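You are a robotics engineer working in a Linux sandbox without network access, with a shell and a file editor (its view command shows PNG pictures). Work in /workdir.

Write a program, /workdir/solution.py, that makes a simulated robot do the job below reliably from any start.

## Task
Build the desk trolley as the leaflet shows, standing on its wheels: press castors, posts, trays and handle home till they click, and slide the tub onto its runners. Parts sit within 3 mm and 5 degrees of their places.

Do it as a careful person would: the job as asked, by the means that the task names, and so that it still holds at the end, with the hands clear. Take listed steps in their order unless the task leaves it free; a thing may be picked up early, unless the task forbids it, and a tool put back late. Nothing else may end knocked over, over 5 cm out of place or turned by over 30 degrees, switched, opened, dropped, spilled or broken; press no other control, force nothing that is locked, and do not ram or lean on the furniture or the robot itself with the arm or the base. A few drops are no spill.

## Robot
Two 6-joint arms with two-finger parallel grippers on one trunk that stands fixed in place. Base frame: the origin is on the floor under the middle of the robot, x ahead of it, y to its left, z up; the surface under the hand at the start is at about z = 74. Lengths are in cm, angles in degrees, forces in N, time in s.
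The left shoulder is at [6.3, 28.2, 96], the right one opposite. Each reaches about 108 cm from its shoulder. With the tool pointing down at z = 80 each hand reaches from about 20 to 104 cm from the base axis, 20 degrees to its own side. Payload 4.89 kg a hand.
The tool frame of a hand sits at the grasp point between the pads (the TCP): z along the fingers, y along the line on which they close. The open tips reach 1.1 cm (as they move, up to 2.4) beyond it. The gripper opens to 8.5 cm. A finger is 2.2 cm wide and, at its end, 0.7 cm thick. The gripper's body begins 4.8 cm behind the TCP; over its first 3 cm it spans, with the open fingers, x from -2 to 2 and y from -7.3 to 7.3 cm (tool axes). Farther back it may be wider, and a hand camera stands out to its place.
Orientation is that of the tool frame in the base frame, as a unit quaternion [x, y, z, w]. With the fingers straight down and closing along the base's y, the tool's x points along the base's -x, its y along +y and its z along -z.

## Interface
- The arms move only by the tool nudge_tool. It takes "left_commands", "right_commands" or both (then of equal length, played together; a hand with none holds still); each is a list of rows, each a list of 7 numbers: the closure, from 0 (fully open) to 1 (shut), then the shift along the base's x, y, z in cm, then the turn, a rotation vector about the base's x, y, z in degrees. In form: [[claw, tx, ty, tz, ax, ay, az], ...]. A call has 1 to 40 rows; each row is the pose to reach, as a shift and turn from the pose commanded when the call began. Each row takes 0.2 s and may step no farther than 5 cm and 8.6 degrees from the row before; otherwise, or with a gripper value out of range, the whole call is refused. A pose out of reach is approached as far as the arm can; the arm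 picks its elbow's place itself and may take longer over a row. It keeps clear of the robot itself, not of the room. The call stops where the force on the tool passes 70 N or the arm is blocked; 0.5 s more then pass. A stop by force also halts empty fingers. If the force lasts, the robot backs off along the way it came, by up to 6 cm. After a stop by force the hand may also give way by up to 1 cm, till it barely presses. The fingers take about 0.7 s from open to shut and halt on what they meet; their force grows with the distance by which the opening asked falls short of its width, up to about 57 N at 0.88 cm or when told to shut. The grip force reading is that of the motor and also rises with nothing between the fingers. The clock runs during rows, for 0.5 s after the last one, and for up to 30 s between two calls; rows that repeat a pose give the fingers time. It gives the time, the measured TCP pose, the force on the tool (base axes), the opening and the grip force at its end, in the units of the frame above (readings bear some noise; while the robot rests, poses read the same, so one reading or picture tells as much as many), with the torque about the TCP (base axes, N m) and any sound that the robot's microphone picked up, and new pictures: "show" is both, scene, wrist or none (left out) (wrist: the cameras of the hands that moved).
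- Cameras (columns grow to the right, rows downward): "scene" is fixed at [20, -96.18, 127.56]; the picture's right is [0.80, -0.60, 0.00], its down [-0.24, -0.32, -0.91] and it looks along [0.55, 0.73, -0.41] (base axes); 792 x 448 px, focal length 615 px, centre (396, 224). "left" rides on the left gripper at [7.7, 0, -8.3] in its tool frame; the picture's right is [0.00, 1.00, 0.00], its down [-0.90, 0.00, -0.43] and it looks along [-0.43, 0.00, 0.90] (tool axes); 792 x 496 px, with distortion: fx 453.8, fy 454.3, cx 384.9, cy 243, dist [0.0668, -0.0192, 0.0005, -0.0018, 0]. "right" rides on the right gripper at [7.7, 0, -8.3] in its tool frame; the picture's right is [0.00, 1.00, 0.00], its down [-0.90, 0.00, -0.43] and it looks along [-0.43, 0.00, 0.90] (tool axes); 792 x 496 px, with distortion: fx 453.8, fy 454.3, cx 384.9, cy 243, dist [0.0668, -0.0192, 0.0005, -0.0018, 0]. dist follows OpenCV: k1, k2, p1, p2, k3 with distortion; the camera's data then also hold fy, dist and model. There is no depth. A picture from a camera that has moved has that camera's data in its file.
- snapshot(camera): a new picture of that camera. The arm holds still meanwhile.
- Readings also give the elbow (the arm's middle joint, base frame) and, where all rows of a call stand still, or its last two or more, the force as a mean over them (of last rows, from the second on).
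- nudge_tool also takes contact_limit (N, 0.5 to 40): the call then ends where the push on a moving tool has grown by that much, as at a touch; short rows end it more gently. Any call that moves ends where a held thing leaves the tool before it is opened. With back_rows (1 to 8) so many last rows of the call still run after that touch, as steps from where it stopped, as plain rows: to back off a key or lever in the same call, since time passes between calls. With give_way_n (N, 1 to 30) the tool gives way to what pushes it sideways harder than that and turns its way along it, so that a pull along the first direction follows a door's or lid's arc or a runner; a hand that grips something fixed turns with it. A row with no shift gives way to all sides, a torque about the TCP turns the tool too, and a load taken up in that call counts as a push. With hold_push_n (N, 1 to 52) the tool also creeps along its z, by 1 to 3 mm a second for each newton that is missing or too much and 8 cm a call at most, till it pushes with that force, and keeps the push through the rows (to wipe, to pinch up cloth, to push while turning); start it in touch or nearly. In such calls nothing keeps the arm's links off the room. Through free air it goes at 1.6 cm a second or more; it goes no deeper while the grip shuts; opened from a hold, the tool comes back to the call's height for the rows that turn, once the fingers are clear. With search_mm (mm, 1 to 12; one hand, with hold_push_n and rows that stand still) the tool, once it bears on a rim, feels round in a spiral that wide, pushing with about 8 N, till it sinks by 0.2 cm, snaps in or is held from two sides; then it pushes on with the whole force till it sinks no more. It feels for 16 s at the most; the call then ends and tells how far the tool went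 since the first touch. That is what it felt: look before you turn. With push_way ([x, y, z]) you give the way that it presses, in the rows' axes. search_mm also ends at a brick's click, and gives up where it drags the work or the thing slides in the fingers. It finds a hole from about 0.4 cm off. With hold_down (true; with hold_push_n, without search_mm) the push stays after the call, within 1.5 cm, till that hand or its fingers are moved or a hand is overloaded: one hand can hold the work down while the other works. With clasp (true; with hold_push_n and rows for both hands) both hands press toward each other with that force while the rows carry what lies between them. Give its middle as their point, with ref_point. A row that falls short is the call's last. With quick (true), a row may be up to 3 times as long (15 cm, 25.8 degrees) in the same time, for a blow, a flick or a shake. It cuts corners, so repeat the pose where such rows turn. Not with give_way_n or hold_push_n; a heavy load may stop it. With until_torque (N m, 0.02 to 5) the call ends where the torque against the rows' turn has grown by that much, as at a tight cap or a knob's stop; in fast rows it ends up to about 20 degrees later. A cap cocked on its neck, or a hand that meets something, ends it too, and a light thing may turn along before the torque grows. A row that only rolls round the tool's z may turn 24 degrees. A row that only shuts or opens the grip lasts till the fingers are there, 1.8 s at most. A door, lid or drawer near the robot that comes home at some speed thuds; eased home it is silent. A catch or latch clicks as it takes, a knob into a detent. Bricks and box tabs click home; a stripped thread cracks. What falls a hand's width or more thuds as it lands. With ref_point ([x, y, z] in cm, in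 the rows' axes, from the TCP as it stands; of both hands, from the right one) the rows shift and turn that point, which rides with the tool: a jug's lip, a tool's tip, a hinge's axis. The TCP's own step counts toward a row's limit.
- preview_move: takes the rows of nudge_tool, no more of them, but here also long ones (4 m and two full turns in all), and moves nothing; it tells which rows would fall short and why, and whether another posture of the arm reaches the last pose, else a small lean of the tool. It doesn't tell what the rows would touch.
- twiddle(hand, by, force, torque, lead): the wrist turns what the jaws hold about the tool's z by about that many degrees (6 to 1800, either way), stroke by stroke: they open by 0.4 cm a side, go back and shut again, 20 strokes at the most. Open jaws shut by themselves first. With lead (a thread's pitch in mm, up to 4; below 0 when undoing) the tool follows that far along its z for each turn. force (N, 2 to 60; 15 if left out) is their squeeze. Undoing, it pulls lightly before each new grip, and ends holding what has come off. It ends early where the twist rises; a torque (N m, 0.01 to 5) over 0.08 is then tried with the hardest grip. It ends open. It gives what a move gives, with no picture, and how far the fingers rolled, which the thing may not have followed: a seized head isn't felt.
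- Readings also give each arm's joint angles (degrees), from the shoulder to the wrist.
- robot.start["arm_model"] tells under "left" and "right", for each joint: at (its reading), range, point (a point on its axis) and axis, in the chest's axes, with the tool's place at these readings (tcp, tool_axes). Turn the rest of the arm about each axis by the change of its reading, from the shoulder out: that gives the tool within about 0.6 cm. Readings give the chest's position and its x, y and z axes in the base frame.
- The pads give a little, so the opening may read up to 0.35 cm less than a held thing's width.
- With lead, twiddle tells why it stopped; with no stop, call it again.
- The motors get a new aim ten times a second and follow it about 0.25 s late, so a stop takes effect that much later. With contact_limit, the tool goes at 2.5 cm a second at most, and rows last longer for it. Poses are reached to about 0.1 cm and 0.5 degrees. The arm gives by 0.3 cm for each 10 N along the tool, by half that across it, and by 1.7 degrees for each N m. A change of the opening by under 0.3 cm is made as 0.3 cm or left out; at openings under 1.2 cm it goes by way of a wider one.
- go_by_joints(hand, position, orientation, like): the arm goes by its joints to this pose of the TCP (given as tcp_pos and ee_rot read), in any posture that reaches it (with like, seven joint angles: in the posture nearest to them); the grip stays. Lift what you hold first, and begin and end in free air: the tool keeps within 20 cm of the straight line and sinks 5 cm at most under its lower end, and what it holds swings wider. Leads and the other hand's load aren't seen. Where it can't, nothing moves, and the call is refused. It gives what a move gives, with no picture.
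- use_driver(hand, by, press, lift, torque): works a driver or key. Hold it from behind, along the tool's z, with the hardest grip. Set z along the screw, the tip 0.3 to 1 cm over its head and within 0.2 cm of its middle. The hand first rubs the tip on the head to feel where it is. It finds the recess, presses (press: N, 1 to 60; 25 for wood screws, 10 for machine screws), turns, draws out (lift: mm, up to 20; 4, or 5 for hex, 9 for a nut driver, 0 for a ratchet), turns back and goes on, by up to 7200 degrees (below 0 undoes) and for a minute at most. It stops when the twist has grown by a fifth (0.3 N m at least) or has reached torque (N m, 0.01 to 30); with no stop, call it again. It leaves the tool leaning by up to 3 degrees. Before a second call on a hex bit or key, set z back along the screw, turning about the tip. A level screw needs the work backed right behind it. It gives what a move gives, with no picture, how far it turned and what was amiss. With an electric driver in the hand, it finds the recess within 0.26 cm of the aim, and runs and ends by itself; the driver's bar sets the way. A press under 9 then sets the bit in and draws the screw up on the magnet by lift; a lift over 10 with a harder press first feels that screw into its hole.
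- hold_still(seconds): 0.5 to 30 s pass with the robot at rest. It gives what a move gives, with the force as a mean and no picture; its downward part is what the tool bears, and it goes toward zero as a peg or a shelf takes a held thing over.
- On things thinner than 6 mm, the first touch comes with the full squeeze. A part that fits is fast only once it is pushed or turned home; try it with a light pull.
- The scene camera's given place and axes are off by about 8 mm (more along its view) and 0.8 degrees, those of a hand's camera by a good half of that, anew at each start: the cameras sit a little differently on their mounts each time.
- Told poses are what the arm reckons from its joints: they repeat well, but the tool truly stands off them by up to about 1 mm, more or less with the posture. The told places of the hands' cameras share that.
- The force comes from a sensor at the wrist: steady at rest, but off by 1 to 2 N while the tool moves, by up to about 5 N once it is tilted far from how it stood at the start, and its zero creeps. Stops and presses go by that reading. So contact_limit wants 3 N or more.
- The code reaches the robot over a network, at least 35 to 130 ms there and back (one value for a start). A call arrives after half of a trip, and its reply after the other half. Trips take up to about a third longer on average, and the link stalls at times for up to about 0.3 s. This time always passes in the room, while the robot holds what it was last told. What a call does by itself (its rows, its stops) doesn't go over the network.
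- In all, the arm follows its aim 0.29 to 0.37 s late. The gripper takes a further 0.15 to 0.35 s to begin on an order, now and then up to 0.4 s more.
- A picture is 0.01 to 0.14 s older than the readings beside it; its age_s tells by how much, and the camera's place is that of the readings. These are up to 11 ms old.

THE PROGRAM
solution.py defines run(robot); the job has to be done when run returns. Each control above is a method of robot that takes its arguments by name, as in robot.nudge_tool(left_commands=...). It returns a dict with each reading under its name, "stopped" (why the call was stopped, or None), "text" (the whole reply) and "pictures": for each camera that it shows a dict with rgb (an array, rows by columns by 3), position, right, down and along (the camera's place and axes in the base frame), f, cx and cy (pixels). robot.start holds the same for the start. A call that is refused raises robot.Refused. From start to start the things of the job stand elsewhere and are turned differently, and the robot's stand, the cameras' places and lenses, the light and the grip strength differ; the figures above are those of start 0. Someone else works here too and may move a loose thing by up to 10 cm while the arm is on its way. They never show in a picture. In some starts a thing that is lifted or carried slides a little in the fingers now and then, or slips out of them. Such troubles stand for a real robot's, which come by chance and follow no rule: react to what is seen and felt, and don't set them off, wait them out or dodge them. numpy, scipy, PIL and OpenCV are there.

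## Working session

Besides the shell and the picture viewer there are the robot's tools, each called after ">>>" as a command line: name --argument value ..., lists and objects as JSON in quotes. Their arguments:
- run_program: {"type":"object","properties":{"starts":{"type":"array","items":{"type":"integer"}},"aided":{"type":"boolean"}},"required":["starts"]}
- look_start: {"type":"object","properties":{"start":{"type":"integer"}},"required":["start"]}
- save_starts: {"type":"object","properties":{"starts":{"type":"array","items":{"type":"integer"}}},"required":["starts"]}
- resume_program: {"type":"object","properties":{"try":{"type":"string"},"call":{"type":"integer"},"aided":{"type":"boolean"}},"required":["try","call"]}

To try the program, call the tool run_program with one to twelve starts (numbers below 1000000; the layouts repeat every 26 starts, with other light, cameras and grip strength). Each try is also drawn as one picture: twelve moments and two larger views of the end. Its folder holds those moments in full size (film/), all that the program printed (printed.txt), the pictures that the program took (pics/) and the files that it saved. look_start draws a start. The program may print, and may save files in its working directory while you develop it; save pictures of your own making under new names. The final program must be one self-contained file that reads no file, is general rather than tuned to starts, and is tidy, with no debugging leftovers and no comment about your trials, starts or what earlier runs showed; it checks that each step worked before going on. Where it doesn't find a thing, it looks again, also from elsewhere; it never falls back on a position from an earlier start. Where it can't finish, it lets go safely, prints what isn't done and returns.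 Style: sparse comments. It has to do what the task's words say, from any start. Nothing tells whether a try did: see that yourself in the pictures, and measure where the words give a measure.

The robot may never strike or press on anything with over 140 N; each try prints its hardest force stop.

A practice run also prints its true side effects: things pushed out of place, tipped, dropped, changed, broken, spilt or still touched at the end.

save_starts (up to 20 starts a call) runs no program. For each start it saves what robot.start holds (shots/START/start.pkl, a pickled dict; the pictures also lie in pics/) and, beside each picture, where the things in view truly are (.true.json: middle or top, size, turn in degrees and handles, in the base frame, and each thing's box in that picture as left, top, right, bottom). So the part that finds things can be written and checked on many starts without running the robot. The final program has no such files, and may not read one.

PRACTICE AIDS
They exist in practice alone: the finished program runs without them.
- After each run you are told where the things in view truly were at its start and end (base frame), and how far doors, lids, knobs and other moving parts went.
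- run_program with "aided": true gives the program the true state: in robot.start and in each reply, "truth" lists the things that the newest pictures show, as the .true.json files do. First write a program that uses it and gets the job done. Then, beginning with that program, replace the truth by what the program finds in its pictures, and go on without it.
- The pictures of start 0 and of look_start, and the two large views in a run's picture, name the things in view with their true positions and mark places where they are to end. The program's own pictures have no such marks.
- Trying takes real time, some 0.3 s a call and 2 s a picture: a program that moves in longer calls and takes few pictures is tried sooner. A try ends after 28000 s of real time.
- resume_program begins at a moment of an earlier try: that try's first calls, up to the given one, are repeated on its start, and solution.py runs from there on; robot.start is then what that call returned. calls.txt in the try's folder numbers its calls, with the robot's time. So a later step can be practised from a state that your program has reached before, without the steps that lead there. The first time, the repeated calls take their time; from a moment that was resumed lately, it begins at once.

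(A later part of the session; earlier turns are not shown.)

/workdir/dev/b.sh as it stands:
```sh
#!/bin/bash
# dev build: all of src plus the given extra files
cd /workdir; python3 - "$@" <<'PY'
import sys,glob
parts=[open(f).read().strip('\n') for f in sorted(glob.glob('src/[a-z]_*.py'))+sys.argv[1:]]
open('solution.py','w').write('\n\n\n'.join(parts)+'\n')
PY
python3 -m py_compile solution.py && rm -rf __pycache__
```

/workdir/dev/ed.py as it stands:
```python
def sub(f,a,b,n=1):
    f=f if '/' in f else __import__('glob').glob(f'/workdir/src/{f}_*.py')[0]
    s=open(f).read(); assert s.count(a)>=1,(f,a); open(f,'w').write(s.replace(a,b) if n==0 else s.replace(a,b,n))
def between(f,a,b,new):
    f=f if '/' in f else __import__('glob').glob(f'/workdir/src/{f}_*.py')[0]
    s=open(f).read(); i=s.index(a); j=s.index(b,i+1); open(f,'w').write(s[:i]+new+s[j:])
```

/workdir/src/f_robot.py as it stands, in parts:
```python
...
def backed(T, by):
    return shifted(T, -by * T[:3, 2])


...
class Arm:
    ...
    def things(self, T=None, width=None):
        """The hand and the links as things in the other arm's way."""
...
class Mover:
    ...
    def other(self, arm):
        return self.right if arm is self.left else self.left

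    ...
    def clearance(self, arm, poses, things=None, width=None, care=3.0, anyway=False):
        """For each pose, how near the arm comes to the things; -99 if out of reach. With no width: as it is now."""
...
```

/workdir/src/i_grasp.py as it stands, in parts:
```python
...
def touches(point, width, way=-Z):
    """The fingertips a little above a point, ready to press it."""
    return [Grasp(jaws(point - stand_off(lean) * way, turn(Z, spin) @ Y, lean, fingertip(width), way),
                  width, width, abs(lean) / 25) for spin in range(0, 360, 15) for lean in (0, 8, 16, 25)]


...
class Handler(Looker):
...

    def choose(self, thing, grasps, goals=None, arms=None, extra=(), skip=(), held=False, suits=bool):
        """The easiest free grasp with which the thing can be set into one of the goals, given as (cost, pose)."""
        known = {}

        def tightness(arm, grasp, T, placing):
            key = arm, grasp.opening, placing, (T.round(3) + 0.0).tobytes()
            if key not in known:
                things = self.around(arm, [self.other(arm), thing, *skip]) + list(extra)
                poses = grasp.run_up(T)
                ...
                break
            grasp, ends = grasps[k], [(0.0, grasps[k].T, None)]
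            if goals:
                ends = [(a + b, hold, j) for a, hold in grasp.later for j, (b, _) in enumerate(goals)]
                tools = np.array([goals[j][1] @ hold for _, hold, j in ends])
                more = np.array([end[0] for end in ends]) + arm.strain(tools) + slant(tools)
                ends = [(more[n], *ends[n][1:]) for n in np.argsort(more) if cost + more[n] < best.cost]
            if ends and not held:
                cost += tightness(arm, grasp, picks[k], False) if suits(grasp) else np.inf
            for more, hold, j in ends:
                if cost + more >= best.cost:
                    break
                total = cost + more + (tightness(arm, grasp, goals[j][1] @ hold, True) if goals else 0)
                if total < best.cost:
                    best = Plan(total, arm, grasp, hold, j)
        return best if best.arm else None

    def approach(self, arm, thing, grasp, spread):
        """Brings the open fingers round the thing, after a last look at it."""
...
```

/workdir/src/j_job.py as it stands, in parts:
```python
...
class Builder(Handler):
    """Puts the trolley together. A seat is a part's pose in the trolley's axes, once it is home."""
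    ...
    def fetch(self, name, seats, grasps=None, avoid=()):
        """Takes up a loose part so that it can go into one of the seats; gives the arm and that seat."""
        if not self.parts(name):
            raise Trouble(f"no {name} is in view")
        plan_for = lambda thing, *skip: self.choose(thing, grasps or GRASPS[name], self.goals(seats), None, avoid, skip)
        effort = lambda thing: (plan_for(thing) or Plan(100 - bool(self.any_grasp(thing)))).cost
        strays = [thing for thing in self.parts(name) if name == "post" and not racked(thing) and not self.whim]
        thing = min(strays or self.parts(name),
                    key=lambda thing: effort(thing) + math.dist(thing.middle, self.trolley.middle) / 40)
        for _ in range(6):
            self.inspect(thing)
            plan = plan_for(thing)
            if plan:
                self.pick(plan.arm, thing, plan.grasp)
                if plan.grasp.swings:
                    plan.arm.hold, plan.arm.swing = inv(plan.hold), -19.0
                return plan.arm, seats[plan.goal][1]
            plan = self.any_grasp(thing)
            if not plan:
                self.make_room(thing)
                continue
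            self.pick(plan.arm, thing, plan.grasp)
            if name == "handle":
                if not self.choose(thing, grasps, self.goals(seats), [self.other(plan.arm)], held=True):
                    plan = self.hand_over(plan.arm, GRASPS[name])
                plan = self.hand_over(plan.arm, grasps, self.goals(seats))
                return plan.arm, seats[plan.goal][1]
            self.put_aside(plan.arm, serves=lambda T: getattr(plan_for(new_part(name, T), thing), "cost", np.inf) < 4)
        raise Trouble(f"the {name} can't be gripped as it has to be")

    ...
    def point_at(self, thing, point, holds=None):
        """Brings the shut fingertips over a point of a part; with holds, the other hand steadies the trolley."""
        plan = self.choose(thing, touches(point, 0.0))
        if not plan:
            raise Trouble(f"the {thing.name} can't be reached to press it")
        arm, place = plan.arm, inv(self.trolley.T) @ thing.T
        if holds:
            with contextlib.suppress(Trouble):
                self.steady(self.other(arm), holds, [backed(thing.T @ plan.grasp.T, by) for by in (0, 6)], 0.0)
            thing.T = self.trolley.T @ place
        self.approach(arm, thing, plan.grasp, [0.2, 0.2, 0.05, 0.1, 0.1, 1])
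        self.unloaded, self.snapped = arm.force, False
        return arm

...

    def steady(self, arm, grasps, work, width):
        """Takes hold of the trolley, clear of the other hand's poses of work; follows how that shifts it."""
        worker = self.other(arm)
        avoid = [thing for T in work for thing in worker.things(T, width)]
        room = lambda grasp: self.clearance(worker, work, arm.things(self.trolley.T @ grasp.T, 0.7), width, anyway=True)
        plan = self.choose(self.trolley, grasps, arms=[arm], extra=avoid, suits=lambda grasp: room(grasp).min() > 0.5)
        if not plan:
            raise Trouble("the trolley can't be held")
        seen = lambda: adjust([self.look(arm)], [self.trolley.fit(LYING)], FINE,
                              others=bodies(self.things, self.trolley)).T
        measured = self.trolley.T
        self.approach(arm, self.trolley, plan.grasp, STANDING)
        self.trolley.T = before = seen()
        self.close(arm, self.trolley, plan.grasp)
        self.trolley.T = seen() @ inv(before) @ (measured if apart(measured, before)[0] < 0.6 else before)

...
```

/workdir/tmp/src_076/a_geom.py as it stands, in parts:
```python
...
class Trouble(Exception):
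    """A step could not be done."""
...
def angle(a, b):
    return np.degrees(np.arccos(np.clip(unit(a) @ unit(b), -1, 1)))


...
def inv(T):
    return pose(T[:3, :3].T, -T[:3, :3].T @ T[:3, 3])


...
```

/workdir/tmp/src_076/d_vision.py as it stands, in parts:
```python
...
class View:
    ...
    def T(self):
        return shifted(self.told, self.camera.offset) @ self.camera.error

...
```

```bash
cd /workdir; PYTHONPATH=dev python3 - <<'E'
from ed import *
sub('i','''extra=(), skip=(), held=False, suits=bool):''','''extra=(), skip=(), held=False, suits=None):''')
sub('i','''                cost += tightness(arm, grasp, picks[k], False) if suits(grasp) else np.inf
''','''                cost += tightness(arm, grasp, picks[k], False)
            if suits and cost < best.cost and not suits(arm, picks[k]):
                continue
''')
between('j','''        plan = self.choose(thing, touches(point, 0.0))''','''        self.approach(arm, thing, plan.grasp, [0.2, 0.2, 0.05''','''        work = lambda T: [T, backed(T, 6)]
        can_hold = lambda arm, T: self.hold_for(self.other(arm), holds, work(T), 0.0)
        held = holds and self.choose(thing, touches(point, 0.0), suits=can_hold)
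        plan = held or self.choose(thing, touches(point, 0.0))
        if not plan:
            raise Trouble(f"the {thing.name} can't be reached to press it")
        arm, place = plan.arm, inv(self.trolley.T) @ thing.T
        if held:
            self.steady(self.other(arm), holds, work(thing.T @ plan.grasp.T), 0.0)
            thing.T = self.trolley.T @ place
''')
between('j','''    def steady(self, arm, grasps, work, width):''','''        if not plan:
            raise Trouble("the trolley can't be held")''','''    def hold_for(self, arm, grasps, work, width):
        """A grasp on the trolley that keeps clear of the poses in which the other hand is going to work."""
        worker = self.other(arm)
        avoid = [thing for T in work for thing in worker.things(T, width)]
        clear = lambda arm, T: self.clearance(worker, work, arm.things(T, 0.7), width, anyway=True).min() > 0.5
        return self.choose(self.trolley, grasps, arms=[arm], extra=avoid, suits=clear)

    def steady(self, arm, grasps, work, width):
        """Takes hold of the trolley for the other hand's work, and follows how that shifts it."""
        plan = self.hold_for(arm, grasps, work, width)
''')
E
grep -n -A18 "def point_at" src/j_job.py; awk 'length>120' src/*.py; cd tmp; cat >> dry.py <<'E'
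_pa=Builder.point_at
def _point_at(self,thing,point,holds=None):
    t=time.process_time(); arm=_pa(self,thing,point,holds)
    if holds and (not self.other(arm).grasp or time.process_time()-t>4 or angle(arm.T[:3,2],-Z)>17): print('   [point_at held=%s %.0fs lean %.0f %s]'%(bool(self.other(arm).grasp),time.process_time()-t,angle(arm.T[:3,2],-Z),np.round(point,0)),flush=True)
    return arm
Builder.point_at=_point_at
E
time OMP_NUM_THREADS=1 QUICK=1 LEAN=1 timeout 570 python3 d3.py $(seq 0 25) 2>&1 | cut -c1-150
```

```text
196:    def point_at(self, thing, point, holds=None):
197-        """Brings the shut fingertips over a point of a part; with holds, the other hand steadies the trolley."""
198-        work = lambda T: [T, backed(T, 6)]
199-        can_hold = lambda arm, T: self.hold_for(self.other(arm), holds, work(T), 0.0)
200-        held = holds and self.choose(thing, touches(point, 0.0), suits=can_hold)
201-        plan = held or self.choose(thing, touches(point, 0.0))
202-        if not plan:
203-            raise Trouble(f"the {thing.name} can't be reached to press it")
204-        arm, place = plan.arm, inv(self.trolley.T) @ thing.T
205-        if held:
206-            self.steady(self.other(arm), holds, work(thing.T @ plan.grasp.T), 0.0)
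207-            thing.T = self.trolley.T @ place
208-        self.approach(arm, thing, plan.grasp, [0.2, 0.2, 0.05, 0.1, 0.1, 1])
209-        self.unloaded, self.snapped = arm.force, False
210-        return arm
211-
212-    def hands_off(self, arm):
213-        self.shift(arm, 6 * Z)
214-        if self.other(arm).grasp:
   [point_at held=True 1s lean 25 [-9.  6. 21.]]
0  caR caR caR caR tu+dragLL<19,-12,-90> trL trR haR haR pu 567 15s
1  caR caR caR caR tu+clr:hanR+put+dragLL<19,-11,-90> trL trR haL+pass haR pu 600 15s
3  caR caR caR caR tu+clr:hanR+put+dragLL<19,-6,-90> trL trR haR+pass haR pu 602 15s
   [point_at held=True 12s lean 0 [ 9. -6. 11.]]
   [point_at held=False 35s lean 0 [ 9.  6. 11.]]
   [point_at held=True 11s lean 0 [ 9. -6. 21.]]
4  caR caL caL caR tu+dragLL<19,-2,-90> trL(13s) trR(12s) haL haR pu 572 37s
5  caR caR caR caR tu+clr:hanL+put+dragLL<19,-7,-90> trL trR haL+pass haR pu 597 14s
   [point_at held=False 29s lean 0 [ 9. -6. 11.]]
   [point_at held=True 0s lean 25 [-9.  6. 21.]]
   [point_at held=False 8s lean 8 [-9.  6. 11.]]
6  caR caR caR ca+room+dragR tu+clr:hanL+put+dragLL<19,-8,-90> trL trR haL+pass haR pu 622 16s
   [point_at held=False 15s lean 8 [ 9.  6. 21.]]
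7  caR caR caLx+putRx ca+room+dragLx tu+dragLL<19,-6,-90> trL trR haL+pass haR pu 621 30s
   [point_at held=False 28s lean 0 [ 9. -6. 21.]]
   [point_at held=False 3s lean 16 [-9.  6. 21.]]
   [point_at held=True 8s lean 25 [-9.  6. 11.]]
2  caR caR caR caRx+putR tu+dragLR<19,-23,-90> trL(73s) trR(49s) haR haR pu 530 135s
   [point_at held=False 16s lean 8 [ 9.  6. 21.]]
   [point_at held=True 11s lean 0 [ 9. -6. 11.]]
9  caL caL caL caRx+putRx(6s) tu+clr:hanL+put+dragLL<19,-6,-90> trL(13s) trR haL+pass haR pu 625 35s
   [point_at held=False 26s lean 0 [ 9. -6. 21.]]
   [point_at held=False 4s lean 16 [-9.  6. 21.]]
8  caR caR caR ca+room+dragR tu+dragLR<19,-21,-90> trL(11s) trR(48s) haR haR pu 558 74s
10  caR caR caR ca+room+dragRx tu+dragLL<19,-5,-90> trL trR haL haR pu 591 17s
11  caR caR caR caR tu+clr:hanL+put+dragLL<19,-6,-90> trL trR haL+pass haR pu 592 12s
12  caR caR caR caR tu+dragLL<19,-7,-90> trL trR haR haR pu 581 15s
   [point_at held=True 5s lean 25 [-9.  6. 11.]]
   [point_at held=False 3s lean 16 [-9.  6. 21.]]
   [point_at held=True 5s lean 16 [-9.  6. 11.]]
13  caR caR caR caR tu+dragLR<19,-17,-90> trL(8s) trR(8s) haR haR pu 568 26s
   [point_at held=True 2s lean 25 [-9.  6. 21.]]
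14  caR caR caRx ca+room+dragRx tu+clr:hanR+put+dragLL<19,-15,-90> trL(7s) trR(7s) haL+pass haR pu 616 29s
15  caR caR caR caLx tu+clr:hanL+put+dragLL<19,-11,-90> trL trR haL+pass haR pu 603 19s
16  caR caR caR caR tu+dragLL<19,-12,-90> trL trR haL haR pu 568 14s
17  caR caR caR caRx tu+clr:hanL+put+dragLL<19,-2,-90> trL trR haL+pass haR pu 585 14s
18  caR caR caR caR tu+clr:hanR+put+dragLL<19,-12,-90> trL trR haR+pass haR pu 606 17s
20  caR caR caR caR tu+dragLL<19,-12,-90> trL trR haL+pass haR pu 575 13s
19  caR caR caR ca+room+clr:tubR+putRx tu+dragLL<19,-11,-90> trL trR haL+pass haR pu 599 21s
   [point_at held=True 8s lean 25 [-9.  6. 11.]]
   [point_at held=True 15s lean 8 [-9.  6. 11.]]
   [point_at held=False 17s lean 8 [ 9.  6. 21.]]
   [point_at held=True 22s lean 16 [-9.  6. 21.]]
22  caR caR caR caR tu+dragLL<19,-17,-90> trL(16s) trR(26s) haL haR pu 568 53s
   [point_at held=False 30s lean 0 [ 9. -6. 21.]]
   [point_at held=True 9s lean 25 [-9.  6. 11.]]
   [point_at held=False 4s lean 8 [-9.  6. 21.]]
21  caR caR caR caR tu+clr:hanL+put+dragLR<19,-21,-90> trR(11s) trR(54s) haL+pass haR pu 567 77s
   [point_at held=False 18s lean 8 [ 9.  6. 21.]]
   [point_at held=True 11s lean 0 [ 9. -6. 11.]]
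   [point_at held=False 30s lean 0 [ 9. -6. 21.]]
   [point_at held=False 5s lean 16 [-9.  6. 21.]]
   [point_at held=True 11s lean 0 [ 9. -6. 21.]]
24  caR caRx caLx+putL(8s) caR tu+dragLL<19,1,-90> trL(12s) trR(13s) haL haR pu 584 53s
23  caR caR caR caR tu+clr:hanR+put+dragLR<19,-21,-90> trL(12s) trR(56s) haR+pass+pass haR pu 587 81s
   [point_at held=True 7s lean 25 [-9.  6. 11.]]
   [point_at held=True 4s lean 25 [-9.  6. 21.]]
25  caR caR caR caR tu+clr:hanL+put+dragLR<19,-16,-90> trL(9s) trR(9s) haL+pass haR pu 604 28s
real	7m43.969s
user	14m32.511s
sys	0m2.112s
```

```bash
cd /workdir; PYTHONPATH=dev python3 - <<'E'
from ed import *
between('j','''        held = holds and self.choose(thing, touches(point, 0.0), suits=can_hold)''','''        if not plan:
            raise Trouble(f"the {thing.name} can't be reached to press it")''','''        tips = touches(point, 0.0)
        held = holds and self.choose(thing, [tip for tip in tips if tip.cost < 0.7], suits=can_hold)
        plan = held or self.choose(thing, tips)
''')
E
dev/b.sh dev/rec.py; rm -rf tmp/src_077; cp -r src tmp/src_077
```

```text
(no output)
```

>>> run_program --starts '[386,387,388,389,390,391,392,393,394,395,396,397]'

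```text
start 386: the program ran to its end; ended at 1620 s after 857 calls; force stops 0; side effects: none; picture: runs/077_start386/film.png
truly, at the start (base frame, cm): desk trolley base middle [76.5, -16.5, 75.3], turned -90.0 degrees; small hanging tub middle [66.3, -62.2, 75.8], turned -152.0 degrees; small castor middle [62.6, -23.1, 74.7], turned 59.0 degrees; small castor middle [61.0, -27.6, 74.7], turned -142.0 degrees; small castor middle [57.3, -47.7, 74.7], turned -103.0 degrees; small castor middle [58.2, -1.4, 74.7], turned -70.0 degrees; short post middle [62.6, 28.5, 79.5], turned -89.0 degrees; short post middle [62.7, 23.5, 79.5], turned -89.0 degrees; short post middle [62.7, 18.5, 79.5], turned -89.0 degrees; short post middle [62.8, 13.5, 79.5], turned -89.0 degrees; desk trolley shelf middle [85.6, 21.6, 75.3], turned 117.0 degrees; desk trolley top middle [91.8, -54.3, 75.8], turned 83.0 degrees; small push handle middle [76.1, -0.9, 78.3], turned -86.0 degrees; short post middle [68.0, 28.6, 79.5], turned -89.0 degrees; short post middle [68.1, 23.6, 79.5], turned -89.0 degrees; short post middle [68.1, 18.6, 79.5], turned -89.0 degrees
truly, at the end (base frame, cm): desk trolley base middle [74.1, -15.6, 80.4], turned 91.0 degrees; small hanging tub middle [73.9, -15.5, 97.0], turned 91.0 degrees; small castor middle [68.5, -24.9, 78.2], turned -140.0 degrees; small castor middle [68.2, -6.5, 78.2], turned 130.0 degrees; short post middle [68.2, -6.5, 95.5], turned -72.0 degrees; short post middle [68.5, -24.9, 95.5], turned -138.0 degrees; short post middle [68.2, -6.5, 85.4], turned -134.0 degrees; short post middle [68.5, -24.9, 85.4], turned 153.0 degrees; desk trolley shelf middle [74.1, -15.6, 90.5], turned 91.0 degrees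; desk trolley top middle [74.1, -15.6, 100.1], turned -89.0 degrees; small push handle middle [74.2, -26.0, 104.4], turned -89.0 degrees; castor block middle [64.5, -37.0, 74.8], turned -90.0 degrees; small castor hood middle [67.8, -24.7, 76.2], turned to 53.7 degrees (shut 0.0, open 360.0); small castor wheel middle [67.7, -24.7, 75.5], turned to 51.4 degrees (shut 0.0, open 360.0); post block middle [65.4, 21.1, 74.9], turned -89.0 degrees
truly, parts that move: small castor wheel turns from 0 (shut) to 360 (open) degrees: -1 at the start, -10.2 to 85 on the way, 51.4 at the end; small castor hood turns from 0 (shut) to 360 (open) degrees: 0 at the start, -139.8 to 79.4 on the way, 53.7 at the end; small castor wheel turns from 0 (shut) to 360 (open) degrees: -1 at the start, -1 to -1 on the way, -1 at the end; small castor wheel turns from 0 (shut) to 360 (open) degrees: -1 at the start, -1 to -1 on the way, -1 at the end; small castor wheel turns from 0 (shut) to 360 (open) degrees: -0.1 at the start, -0.1 to -0.1 on the way, -0.1 at the end; small castor wheel turns from 0 (shut) to 360 (open) degrees: -0.4 at the start, -0.4 to -0.4 on the way, -0.4 at the end; small castor hood turns from 0 (shut) to 360 (open) degrees: -107.8 at the start, -109.1 to -107.8 on the way, -109.1 at the end; small castor hood turns from 0 (shut) to 360 (open) degrees: -16 at the start, -16 to -16 on the way, -16 at the end
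the shelf slipped out of the fingers
The trolley is built.

start 387: the program ran to its end; ended at 1614 s after 921 calls; force stops 0; side effects: none; picture: runs/077_start387/film.png
truly, at the start (base frame, cm): desk trolley base middle [86.5, -21.5, 75.3], turned -90.0 degrees; small hanging tub middle [88.9, -67.5, 75.8], turned -9.0 degrees; small castor middle [89.3, -37.2, 74.7], turned -61.0 degrees; small castor middle [71.0, -22.7, 74.7], turned 36.0 degrees; small castor middle [98.1, -36.1, 74.7], turned -30.0 degrees; short post middle [76.6, 17.6, 79.5], turned -88.0 degrees; short post middle [76.8, 12.6, 79.5], turned -88.0 degrees; short post middle [76.9, 7.6, 79.5], turned -88.0 degrees; short post middle [77.0, 2.6, 79.5], turned -88.0 degrees; desk trolley shelf middle [98.5, 17.3, 75.3], turned 77.0 degrees; desk trolley top middle [109.0, -49.5, 75.8], turned -89.0 degrees; small push handle middle [100.8, -15.7, 75.7], turned -151.0 degrees; short post middle [82.0, 17.8, 79.5], turned -88.0 degrees; short post middle [82.2, 12.8, 79.5], turned -88.0 degrees; short post middle [82.3, 7.8, 79.5], turned -88.0 degrees; short post middle [82.4, 2.8, 79.5], turned -88.0 degrees
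truly, at the end (base frame, cm): desk trolley base middle [84.2, -20.6, 80.4], turned 90.0 degrees; small hanging tub middle [84.2, -20.6, 97.0], turned 90.0 degrees; small castor middle [78.5, -11.4, 78.2], turned 132.0 degrees; short post middle [78.5, -11.4, 95.5], turned -73.0 degrees; short post middle [78.4, -29.8, 95.5], turned 61.0 degrees; short post middle [78.5, -11.4, 85.4], turned 137.0 degrees; short post middle [78.5, -29.8, 85.4], turned -133.0 degrees; desk trolley shelf middle [84.2, -20.6, 90.5], turned 90.0 degrees; desk trolley top middle [84.2, -20.6, 100.1], turned -90.0 degrees; small push handle middle [84.1, -31.0, 104.4], turned -90.0 degrees; short post middle [89.8, -29.9, 85.4], turned -149.0 degrees; castor block middle [74.5, -42.0, 74.8], turned -90.0 degrees
truly, parts that move: small castor wheel turns from 0 (shut) to 360 (open) degrees: -0.2 at the start, -10.9 to 65.2 on the way, 8.1 at the end; small castor hood turns from 0 (shut) to 360 (open) degrees: -16.4 at the start, -117.4 to 97.8 on the way, 82.8 at the end; small castor hood turns from 0 (shut) to 360 (open) degrees: -100.7 at the start, -100.7 to -100.7 on the way, -100.7 at the end; small castor hood turns from 0 (shut) to 360 (open) degrees: 104.4 at the start, 104.4 to 104.4 on the way, 104.4 at the end; small castor hood turns from 0 (shut) to 360 (open) degrees: -97.7 at the start, -100.5 to -97.7 on the way, -100.5 at the end; small castor hood turns from 0 (shut) to 360 (open) degrees: 102.9 at the start, 102.4 to 102.9 on the way, 102.4 at the end; small castor hood turns from 0 (shut) to 360 (open) degrees: -100.7 at the start, -102.7 to -100.7 on the way, -102.7 at the end; small castor hood turns from 0 (shut) to 360 (open) degrees: 99 at the start, 94.8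 to 99.3 on the way, 94.8 at the end
the fingers missed the castor
The trolley is built.

start 388: the program ran to its end; ended at 1657 s after 959 calls; force stops 0; side effects: none; picture: runs/077_start388/film.png
truly, at the start (base frame, cm): desk trolley base middle [76.5, -1.5, 75.3], turned -90.0 degrees; small hanging tub middle [65.2, -46.6, 75.8], turned -174.0 degrees; small castor middle [65.5, -4.9, 74.7], turned -74.0 degrees; small castor middle [59.2, -3.9, 74.7], turned -77.0 degrees; small castor middle [70.9, -31.7, 74.6], turned 98.0 degrees; small castor middle [62.6, -11.1, 74.7], turned 86.0 degrees; short post middle [61.3, 43.1, 79.5], turned -84.0 degrees; short post middle [61.8, 38.2, 79.5], turned -84.0 degrees; short post middle [62.3, 33.2, 79.5], turned -84.0 degrees; short post middle [62.8, 28.2, 79.5], turned -84.0 degrees; desk trolley shelf middle [89.7, 28.2, 75.3], turned 134.0 degrees; desk trolley top middle [85.4, -31.3, 75.8], turned -93.0 degrees; small push handle middle [67.6, 19.3, 78.3], turned -87.0 degrees; short post middle [66.7, 43.7, 79.5], turned -84.0 degrees; short post middle [67.2, 38.7, 79.5], turned -84.0 degrees; short post middle [67.7, 33.7, 79.5], turned -84.0 degrees
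truly, at the end (base frame, cm): desk trolley base middle [74.2, 0.9, 80.4], turned 91.0 degrees; small hanging tub middle [74.2, 0.9, 97.0], turned 91.0 degrees; small castor middle [80.1, -8.1, 78.2], turned -44.0 degrees; small castor middle [68.7, -8.4, 78.2], turned -140.0 degrees; short post middle [68.3, 10.0, 95.5], turned 37.0 degrees; short post middle [68.7, -8.4, 95.5], turned -52.0 degrees; short post middle [68.3, 10.0, 85.4], turned -143.0 degrees; short post middle [79.7, 10.3, 85.4], turned -113.0 degrees; desk trolley shelf middle [74.2, 0.9, 90.5], turned -89.0 degrees; desk trolley top middle [74.2, 0.9, 100.1], turned -89.0 degrees; small push handle middle [74.4, -9.5, 104.4], turned -89.0 degrees; short post middle [79.7, 10.3, 95.5], turned 141.0 degrees; short post middle [68.7, -8.4, 85.4], turned -127.0 degrees; short post middle [80.1, -8.1, 85.4], turned -22.0 degrees; post block middle [64.8, 36.1, 74.9], turned -85.0 degrees; castor block middle [64.5, -22.0, 74.8], turned -89.0 degrees
truly, parts that move: small castor hood turns from 0 (shut) to 360 (open) degrees: -0.1 at the start, -171.2 to 104 on the way, -0.4 at the end; small castor wheel turns from 0 (shut) to 360 (open) degrees: -20.7 at the start, -20.7 to 118.1 on the way, 118.1 at the end
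the fingers missed the castor
The trolley is built.

start 389: the program ran to its end; ended at 1874 s after 1054 calls; force stops 0; side effects: none; picture: runs/077_start389/film.png
truly, at the start (base frame, cm): desk trolley base middle [86.5, -16.5, 75.3], turned -90.0 degrees; small hanging tub middle [76.7, -53.6, 75.8], turned 10.0 degrees; small castor middle [71.2, -20.8, 74.7], turned -144.0 degrees; small castor middle [98.4, -11.3, 74.7], turned -15.0 degrees; small castor middle [67.3, -24.7, 74.7], turned 133.0 degrees; small castor middle [96.8, -31.2, 74.7], turned -28.0 degrees; short post middle [76.3, 29.3, 79.5], turned -100.0 degrees; short post middle [75.5, 24.4, 79.5], turned -100.0 degrees; short post middle [74.6, 19.4, 79.5], turned -100.0 degrees; short post middle [73.8, 14.5, 79.5], turned -100.0 degrees; desk trolley shelf middle [98.9, 17.8, 75.3], turned -177.0 degrees; desk trolley top middle [100.5, -53.6, 75.8], turned -50.0 degrees; small push handle middle [72.4, -7.9, 75.7], turned 45.0 degrees; short post middle [81.6, 28.4, 79.5], turned -100.0 degrees; short post middle [80.8, 23.5, 79.5], turned -100.0 degrees; short post middle [80.0, 18.5, 79.5], turned -100.0 degrees
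truly, at the end (base frame, cm): desk trolley base middle [83.7, -16.8, 80.4], turned 92.0 degrees; small hanging tub middle [83.6, -16.6, 97.0], turned -88.0 degrees; small castor middle [77.7, -7.8, 78.2], turned 141.0 degrees; short post middle [77.7, -7.8, 95.5], turned 53.0 degrees; short post middle [89.7, -25.8, 95.5], turned -100.0 degrees; short post middle [77.7, -7.8, 85.4], turned 97.0 degrees; short post middle [89.7, -25.8, 85.4], turned -129.0 degrees; desk trolley shelf middle [83.7, -16.8, 90.5], turned 92.0 degrees; desk trolley top middle [83.7, -16.8, 100.1], turned -88.0 degrees; small push handle middle [84.1, -27.2, 104.4], turned -88.0 degrees; short post middle [78.3, -26.2, 95.5], turned 158.0 degrees; short post middle [78.3, -26.2, 85.4], turned -77.0 degrees; castor block middle [74.5, -37.0, 74.8], turned -90.0 degrees
truly, parts that move: small castor wheel turns from 0 (shut) to 360 (open) degrees: -0.2 at the start, -0.2 to 67.9 on the way, 45.3 at the end; small castor hood turns from 0 (shut) to 360 (open) degrees: 13.6 at the start, -122.3 to 112.3 on the way, 23.7 at the end
the post slipped out of the fingers
the fingers missed the post
the top slipped out of the fingers
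The trolley is built.

start 390: the program ran to its end; ended at 1603 s after 897 calls; force stops 0; side effects: none; picture: runs/077_start390/film.png
truly, at the start (base frame, cm): desk trolley base middle [81.5, -11.5, 75.3], turned -90.0 degrees; small hanging tub middle [68.2, -46.8, 75.8], turned -91.0 degrees; small castor middle [65.5, -22.8, 74.7], turned -5.0 degrees; small castor middle [68.9, -17.8, 74.7], turned -5.0 degrees; small castor middle [63.6, -16.3, 74.7], turned -46.0 degrees; short post middle [64.3, 33.3, 79.5], turned -92.0 degrees; short post middle [64.1, 28.3, 79.5], turned -92.0 degrees; short post middle [63.9, 23.3, 79.5], turned -92.0 degrees; short post middle [63.7, 18.3, 79.5], turned -92.0 degrees; desk trolley shelf middle [92.6, 27.0, 75.3], turned -26.0 degrees; desk trolley top middle [93.9, -50.8, 75.8], turned 162.0 degrees; small push handle middle [74.5, 7.1, 78.3], turned -94.0 degrees; short post middle [69.7, 33.1, 79.5], turned -92.0 degrees; short post middle [69.5, 28.1, 79.5], turned -92.0 degrees; short post middle [69.3, 23.1, 79.5], turned -92.0 degrees; short post middle [69.1, 18.1, 79.5], turned -92.0 degrees
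truly, at the end (base frame, cm): desk trolley base middle [79.7, -11.5, 80.4], turned 92.0 degrees; small hanging tub middle [79.7, -11.6, 97.0], turned -88.0 degrees; small castor middle [74.3, -20.9, 78.2], turned -139.0 degrees; small castor middle [73.7, -2.5, 78.2], turned 140.0 degrees; short post middle [73.7, -2.5, 95.5], turned -60.0 degrees; short post middle [74.3, -20.9, 95.5], turned 178.0 degrees; short post middle [73.7, -2.5, 85.4], turned -17.0 degrees; short post middle [74.3, -20.9, 85.4], turned -107.0 degrees; desk trolley shelf middle [79.7, -11.5, 90.5], turned -88.0 degrees; desk trolley top middle [79.7, -11.5, 100.1], turned -88.0 degrees; small push handle middle [80.0, -21.9, 104.4], turned -88.0 degrees; castor block middle [69.5, -32.0, 74.8], turned -90.0 degrees; post block middle [66.7, 25.7, 74.9], turned -92.0 degrees
truly, parts that move: small castor wheel turns from 0 (shut) to 360 (open) degrees: -1 at the start, -1 to -1 on the way, -1 at the end; small castor hood turns from 0 (shut) to 360 (open) degrees: -13.6 at the start, -147.1 to 86 on the way, -17.3 at the end
the top slipped out of the fingers
The trolley is built.

start 391: the program ran to its end; ended at 1945 s after 1033 calls; force stops 0; side effects: none; picture: runs/077_start391/film.png
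truly, at the start (base frame, cm): desk trolley base middle [86.5, -11.5, 75.3], turned -90.0 degrees; small hanging tub middle [78.9, -60.9, 75.8], turned 1.0 degrees; small castor middle [74.2, -17.1, 74.7], turned -139.0 degrees; small castor middle [84.2, -47.3, 74.7], turned 51.0 degrees; small castor middle [82.9, -43.4, 74.7], turned -149.0 degrees; small castor middle [70.7, -10.1, 74.7], turned 41.0 degrees; short post middle [72.2, 31.8, 79.5], turned -80.0 degrees; short post middle [73.0, 26.9, 79.5], turned -80.0 degrees; short post middle [73.9, 22.0, 79.5], turned -80.0 degrees; short post middle [74.7, 17.0, 79.5], turned -80.0 degrees; desk trolley shelf middle [95.5, 31.6, 75.3], turned -105.0 degrees; desk trolley top middle [97.8, -44.2, 75.8], turned -81.0 degrees; small push handle middle [99.2, -0.3, 75.7], turned 176.0 degrees; short post middle [77.5, 32.7, 79.5], turned -80.0 degrees; short post middle [78.3, 27.8, 79.5], turned -80.0 degrees; short post middle [79.2, 22.9, 79.5], turned -80.0 degrees
truly, at the end (base frame, cm): desk trolley base middle [84.1, -12.3, 80.4], turned 91.0 degrees; small hanging tub middle [84.2, -12.2, 97.0], turned -89.0 degrees; small castor middle [78.3, -3.2, 78.2], turned 136.0 degrees; short post middle [78.3, -3.2, 95.5], turned 63.0 degrees; short post middle [89.9, -21.4, 95.5], turned -51.0 degrees; short post middle [78.3, -3.2, 85.4], turned 42.0 degrees; short post middle [78.5, -21.6, 85.4], turned -117.0 degrees; desk trolley shelf middle [84.1, -12.3, 90.5], turned -89.0 degrees; desk trolley top middle [84.1, -12.3, 100.1], turned -89.0 degrees; small push handle middle [84.3, -22.7, 104.4], turned -89.0 degrees; short post middle [89.7, -3.0, 95.5], turned 11.0 degrees; short post middle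 [78.5, -21.6, 95.5], turned 12.0 degrees; short post middle [89.7, -3.0, 85.4], turned -37.0 degrees; short post middle [89.9, -21.4, 85.4], turned -20.0 degrees; castor block middle [74.5, -32.0, 74.8], turned -90.0 degrees
truly, parts that move: small castor wheel turns from 0 (shut) to 360 (open) degrees: -0.4 at the start, -0.4 to 41.4 on the way, 41.4 at the end; small castor hood turns from 0 (shut) to 360 (open) degrees: -106.3 at the start, -151.4 to 116.9 on the way, 101.2 at the end
the fingers missed the castor
the post slipped out of the fingers
the top slipped out of the fingers
The trolley is built.

start 392: the program ran to its end; ended at 1621 s after 939 calls; force stops 0; side effects: none; picture: runs/077_start392/film.png
truly, at the start (base frame, cm): desk trolley base middle [86.5, -21.5, 75.3], turned -90.0 degrees; small hanging tub middle [73.9, -60.9, 75.8], turned 111.0 degrees; small castor middle [72.9, -15.9, 74.7], turned -122.0 degrees; small castor middle [68.6, -31.7, 74.7], turned 49.0 degrees; small castor middle [99.3, -23.5, 74.7], turned 173.0 degrees; short post middle [70.9, 20.6, 79.5], turned -95.0 degrees; short post middle [70.4, 15.6, 79.5], turned -95.0 degrees; short post middle [70.0, 10.7, 79.5], turned -95.0 degrees; short post middle [69.5, 5.7, 79.5], turned -95.0 degrees; desk trolley shelf middle [93.0, 21.5, 75.3], turned -101.0 degrees; desk trolley top middle [95.1, -52.9, 75.8], turned 90.0 degrees; small push handle middle [79.9, -4.2, 76.0], turned 110.0 degrees; short post middle [76.2, 20.1, 79.5], turned -95.0 degrees; short post middle [75.8, 15.2, 79.5], turned -95.0 degrees; short post middle [75.4, 10.2, 79.5], turned -95.0 degrees; short post middle [74.9, 5.2, 79.5], turned -95.0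 degrees
truly, at the end (base frame, cm): desk trolley base middle [84.5, -22.1, 80.4], turned 93.0 degrees; small hanging tub middle [84.5, -22.1, 97.0], turned 93.0 degrees; small castor middle [79.3, -31.5, 78.2], turned -139.0 degrees; small castor middle [78.4, -13.2, 78.2], turned 142.0 degrees; short post middle [78.4, -13.2, 95.5], turned 74.0 degrees; short post middle [79.3, -31.5, 95.5], turned -166.0 degrees; short post middle [78.4, -13.2, 85.4], turned -77.0 degrees; short post middle [79.3, -31.5, 85.4], turned 42.0 degrees; desk trolley shelf middle [84.5, -22.1, 90.5], turned -87.0 degrees; desk trolley top middle [84.5, -22.1, 100.1], turned 93.0 degrees; small push handle middle [84.0, -11.7, 104.4], turned 93.0 degrees; short post middle [89.8, -12.6, 95.5], turned -18.0 degrees; short post middle [90.7, -31.0, 95.5], turned 175.0 degrees; short post middle [89.8, -12.6, 85.4], turned 119.0 degrees; short post middle [90.7, -31.0, 85.4], turned -31.0 degrees; castor block middle [74.5, -42.0, 74.8], turned -90.0 degrees
truly, parts that move: small castor hood turns from 0 (shut) to 360 (open) degrees: 0 at the start, -155.6 to 96.5 on the way, -10.3 at the end; small castor wheel turns from 0 (shut) to 360 (open) degrees: -1 at the start, -1.3 to 114.9 on the way, 62.3 at the end; small castor hood turns from 0 (shut) to 360 (open) degrees: 12.1 at the start, 12.1 to 12.1 on the way, 12.1 at the end; small castor hood turns from 0 (shut) to 360 (open) degrees: 95.5 at the start, 94.8 to 95.5 on the way, 94.8 at the end; small castor hood turns from 0 (shut) to 360 (open) degrees: 4.9 at the start, 4.9 to 6.4 on the way, 6.4 at the end; small castor hood turns from 0 (shut) to 360 (open) degrees: 91.6 at the start, 91.6 to 93.2 on the way, 93.2 at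 the end; small castor hood turns from 0 (shut) to 360 (open) degrees: 7.2 at the start, 7.2 to 9.5 on the way, 9.5 at the end; small castor hood turns from 0 (shut) to 360 (open) degrees: -112.7 at the start, -113.2 to -112.7 on the way, -113.2 at the end
The trolley is built.

start 393: the program ran to its end; ended at 1775 s after 955 calls; force stops 0; side effects: none; picture: runs/077_start393/film.png
truly, at the start (base frame, cm): desk trolley base middle [81.5, -6.5, 75.3], turned -90.0 degrees; small hanging tub middle [69.8, -50.0, 75.8], turned 84.0 degrees; small castor middle [63.5, -6.1, 74.7], turned 136.0 degrees; small castor middle [69.2, -17.7, 74.7], turned -13.0 degrees; small castor middle [94.4, -25.0, 74.7], turned -105.0 degrees; short post middle [66.6, 38.8, 79.5], turned -96.0 degrees; short post middle [66.1, 33.8, 79.5], turned -96.0 degrees; short post middle [65.5, 28.9, 79.5], turned -96.0 degrees; short post middle [64.9, 23.9, 79.5], turned -96.0 degrees; desk trolley shelf middle [91.0, 33.7, 75.3], turned -139.0 degrees; desk trolley top middle [92.1, -41.1, 75.8], turned -17.0 degrees; small push handle middle [95.2, 1.0, 75.7], turned 163.0 degrees; short post middle [72.0, 38.2, 79.5], turned -96.0 degrees; short post middle [71.4, 33.2, 79.5], turned -96.0 degrees; short post middle [70.9, 28.3, 79.5], turned -96.0 degrees; short post middle [70.3, 23.3, 79.5], turned -96.0 degrees
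truly, at the end (base frame, cm): desk trolley base middle [79.1, -6.1, 80.4], turned 90.0 degrees; small hanging tub middle [79.1, -6.2, 97.0], turned 90.0 degrees; small castor middle [73.4, -15.2, 78.2], turned -123.0 degrees; small castor middle [73.4, 3.2, 78.2], turned 127.0 degrees; short post middle [73.4, 3.1, 95.5], turned 98.0 degrees; short post middle [73.4, 3.2, 85.4], turned 157.0 degrees; short post middle [73.4, -15.2, 85.4], turned -52.0 degrees; desk trolley shelf middle [79.1, -6.1, 90.5], turned -90.0 degrees; desk trolley top middle [79.1, -6.1, 100.1], turned -90.0 degrees; small push handle middle [79.1, -16.5, 104.4], turned -90.0 degrees; short post middle [84.8, 3.1, 95.5], turned -63.0 degrees; short post middle [73.4, -15.3, 95.5], turned 38.0 degrees; short post middle [84.8, 3.1, 85.4], turned -6.0 degrees; post block middle [68.5, 31.0, 74.9], turned -96.0 degrees; castor block middle [69.5, -27.0, 74.8], turned -90.0 degrees
truly, parts that move: small castor wheel turns from 0 (shut) to 360 (open) degrees: -0.2 at the start, -0.2 to 97.5 on the way, 9.2 at the end; small castor hood turns from 0 (shut) to 360 (open) degrees: 1.2 at the start, -122.6 to 114.4 on the way, -13.5 at the end
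the castor or the trolley is not where it was
The trolley is built.

start 394: the program ran to its end; ended at 731 s after 417 calls; force stops 0; side effects: dt base on the floor; dt castor1 on the floor; dt castor2 on the floor; dt castor3 on the floor; dt castor4 on the floor; picture: runs/077_start394/film.png
truly, at the start (base frame, cm): desk trolley base middle [76.5, -1.5, 75.3], turned -90.0 degrees; small hanging tub middle [69.4, -39.2, 75.8], turned 93.0 degrees; small castor middle [58.8, 4.9, 74.7], turned -106.0 degrees; small castor middle [76.0, -18.6, 74.7], turned 54.0 degrees; small castor middle [91.6, -7.5, 74.7], turned 40.0 degrees; small castor middle [58.3, -4.7, 74.7], turned 152.0 degrees; short post middle [59.6, 39.0, 79.5], turned -87.0 degrees; short post middle [59.8, 34.0, 79.5], turned -87.0 degrees; short post middle [60.1, 29.0, 79.5], turned -87.0 degrees; short post middle [60.3, 24.0, 79.5], turned -87.0 degrees; desk trolley shelf middle [84.4, 31.8, 75.3], turned 38.0 degrees; desk trolley top middle [86.9, -33.7, 75.8], turned -92.0 degrees; small push handle middle [66.5, 13.5, 78.3], turned -90.0 degrees; short post middle [65.0, 39.2, 79.5], turned -87.0 degrees; short post middle [65.2, 34.2, 79.5], turned -87.0 degrees; short post middle [65.5, 29.2, 79.5], turned -87.0 degrees
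truly, at the end (base frame, cm): desk trolley base middle [58.0, -37.9, 1.3], turned -54.0 degrees; small hanging tub middle [69.4, -39.2, 75.8], turned 93.0 degrees; desk trolley shelf middle [84.4, 31.8, 75.3], turned 38.0 degrees; desk trolley top middle [86.9, -33.7, 75.8], turned -92.0 degrees; castor block middle [64.5, -22.0, 74.8], turned -90.0 degrees
the trolley is not in view
the trolley is not in view
the trolley is not in view
the trolley is not in view
the trolley is not in view
the trolley is not in view
the trolley is not in view
Not done: 8 x post, 1 x shelf, 1 x top, 1 x handle, 1 x tub

start 395: the program ran to its end; ended at 1565 s after 859 calls; force stops 0; side effects: none; picture: runs/077_start395/film.png
truly, at the start (base frame, cm): 
truly, at the end (base frame, cm): desk trolley base middle [79.4, -5.9, 80.4], turned 94.0 degrees; small hanging tub middle [79.3, -5.8, 97.0], turned -86.0 degrees; small castor middle [73.1, 2.9, 78.2], turned 133.0 degrees; small castor middle [74.3, -15.4, 78.2], turned -127.0 degrees; short post middle [73.1, 2.9, 95.5], turned 38.0 degrees; short post middle [85.7, -14.7, 95.5], turned -23.0 degrees; short post middle [73.1, 2.9, 85.4], turned -37.0 degrees; short post middle [74.3, -15.4, 85.4], turned -173.0 degrees; desk trolley shelf middle [79.4, -5.9, 90.5], turned 94.0 degrees; desk trolley top middle [79.4, -5.9, 100.1], turned -86.0 degrees; small push handle middle [80.0, -16.3, 104.4], turned -86.0 degrees; short post middle [84.5, 3.6, 95.5], turned 67.0 degrees; short post middle [74.3, -15.4, 95.5], turned -68.0 degrees; short post middle [84.5, 3.7, 85.4], turned -80.0 degrees; short post middle [85.7, -14.7, 85.4], turned 141.0 degrees; post block middle [69.9, 28.4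, 74.9], turned -87.0 degrees
The trolley is built.

start 396: the program ran to its end; ended at 1671 s after 932 calls; force stops 0; side effects: none; picture: runs/077_start396/film.png
truly, at the start (base frame, cm): desk trolley base middle [86.5, -6.5, 75.3], turned -90.0 degrees; small hanging tub middle [80.7, -48.2, 75.8], turned -99.0 degrees; small castor middle [88.3, -32.4, 74.7], turned 53.0 degrees; small castor middle [67.8, 2.0, 74.7], turned -177.0 degrees; small castor middle [70.3, -39.4, 74.7], turned -81.0 degrees; short post middle [71.2, 33.1, 79.5], turned -85.0 degrees; short post middle [71.6, 28.1, 79.5], turned -85.0 degrees; short post middle [72.0, 23.1, 79.5], turned -85.0 degrees; short post middle [72.4, 18.1, 79.5], turned -85.0 degrees; desk trolley shelf middle [96.4, 29.3, 75.3], turned -27.0 degrees; desk trolley top middle [101.1, -42.4, 75.8], turned -68.0 degrees; small push handle middle [67.0, -8.3, 75.7], turned 176.0 degrees; short post middle [76.6, 33.5, 79.5], turned -85.0 degrees; short post middle [77.0, 28.6, 79.5], turned -85.0 degrees; short post middle [77.4, 23.6, 79.5], turned -85.0 degrees; short post middle [77.8, 18.6, 79.5], turned -85.0 degrees
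truly, at the end (base frame, cm): desk trolley base middle [84.3, -7.6, 80.4], turned 89.0 degrees; small hanging tub middle [84.2, -7.7, 97.0], turned 89.0 degrees; small castor middle [78.5, -16.7, 78.2], turned -133.0 degrees; small castor middle [78.7, 1.7, 78.2], turned 137.0 degrees; short post middle [78.7, 1.7, 95.5], turned -86.0 degrees; short post middle [78.7, 1.7, 85.4], turned -145.0 degrees; short post middle [78.5, -16.7, 85.4], turned 70.0 degrees; desk trolley shelf middle [84.3, -7.6, 90.5], turned -91.0 degrees; desk trolley top middle [84.3, -7.6, 100.1], turned -91.0 degrees; small push handle middle [84.2, -18.0, 104.4], turned -91.0 degrees; short post middle [78.5, -16.7, 95.5], turned -12.0 degrees; short post middle [90.1, 1.6, 95.5], turned 79.0 degrees; short post middle [90.1, 1.6, 85.4], turned -73.0 degrees; castor block middle [74.5, -27.0, 74.8], turned -90.0 degrees
truly, parts that move: small castor wheel turns from 0 (shut) to 360 (open) degrees: -1 at the start, -1 to 85.1 on the way, 74.5 at the end; small castor hood turns from 0 (shut) to 360 (open) degrees: -12.3 at the start, -121 to 105.6 on the way, -20.3 at the end
the handle or the trolley is not where it was
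The trolley is built.

start 397: the program ran to its end; ended at 1645 s after 898 calls; force stops 0; side effects: none; picture: runs/077_start397/film.png
truly, at the start (base frame, cm): desk trolley base middle [81.5, -6.5, 75.3], turned -90.0 degrees; small hanging tub middle [70.2, -48.2, 75.8], turned 65.0 degrees; small castor middle [66.2, -1.3, 74.7], turned -55.0 degrees; small castor middle [68.6, 4.2, 74.6], turned 99.0 degrees; small castor middle [78.3, -23.8, 74.7], turned 96.0 degrees; small castor middle [92.6, -6.7, 75.3], turned -164.0 degrees; short post middle [63.7, 35.4, 79.5], turned -85.0 degrees; short post middle [64.2, 30.5, 79.5], turned -85.0 degrees; short post middle [64.6, 25.5, 79.5], turned -85.0 degrees; short post middle [65.1, 20.5, 79.5], turned -85.0 degrees; desk trolley shelf middle [99.2, 21.8, 75.3], turned -5.0 degrees; desk trolley top middle [89.0, -39.6, 75.8], turned -86.0 degrees; small push handle middle [82.2, 14.9, 75.9], turned -168.0 degrees; short post middle [69.1, 35.9, 79.5], turned -85.0 degrees; short post middle [69.6, 31.0, 79.5], turned -85.0 degrees; short post middle [70.0, 26.0, 79.5], turned -85.0 degrees
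truly, at the end (base frame, cm): desk trolley base middle [79.0, -6.5, 80.4], turned 90.0 degrees; small hanging tub middle [78.9, -6.5, 97.0], turned -90.0 degrees; small castor middle [73.2, 2.6, 78.2], turned 134.0 degrees; small castor middle [73.3, -15.8, 78.2], turned -135.0 degrees; short post middle [73.2, 2.6, 95.5], turned 81.0 degrees; short post middle [73.3, -15.8, 95.5], turned 180.0 degrees; short post middle [73.2, 2.6, 85.4], turned 36.0 degrees; short post middle [73.3, -15.8, 85.4], turned 64.0 degrees; desk trolley shelf middle [79.0, -6.5, 90.5], turned 90.0 degrees; desk trolley top middle [79.0, -6.5, 100.1], turned -90.0 degrees; small push handle middle [79.0, -16.9, 104.4], turned -90.0 degrees; short post middle [84.6, 2.7, 95.5], turned 2.0 degrees; short post middle [84.7, -15.7, 95.5], turned -16.0 degrees; short post middle [84.6, 2.7, 85.4], turned -98.0 degrees; short post middle [84.7, -15.7, 85.4], turned 51.0 degrees; post block middle [67.1, 28.2, 74.9], turned -85.0 degrees
truly, parts that move: small castor hood turns from 0 (shut) to 360 (open) degrees: -99.8 at the start, -122.4 to 96.8 on the way, -45.7 at the end; small castor wheel turns from 0 (shut) to 360 (open) degrees: 82.4 at the start, -4 to 92.3 on the way, 81.1 at the end
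the fingers didn't get to the shelf
the top slipped out of the fingers
The trolley is built.
```

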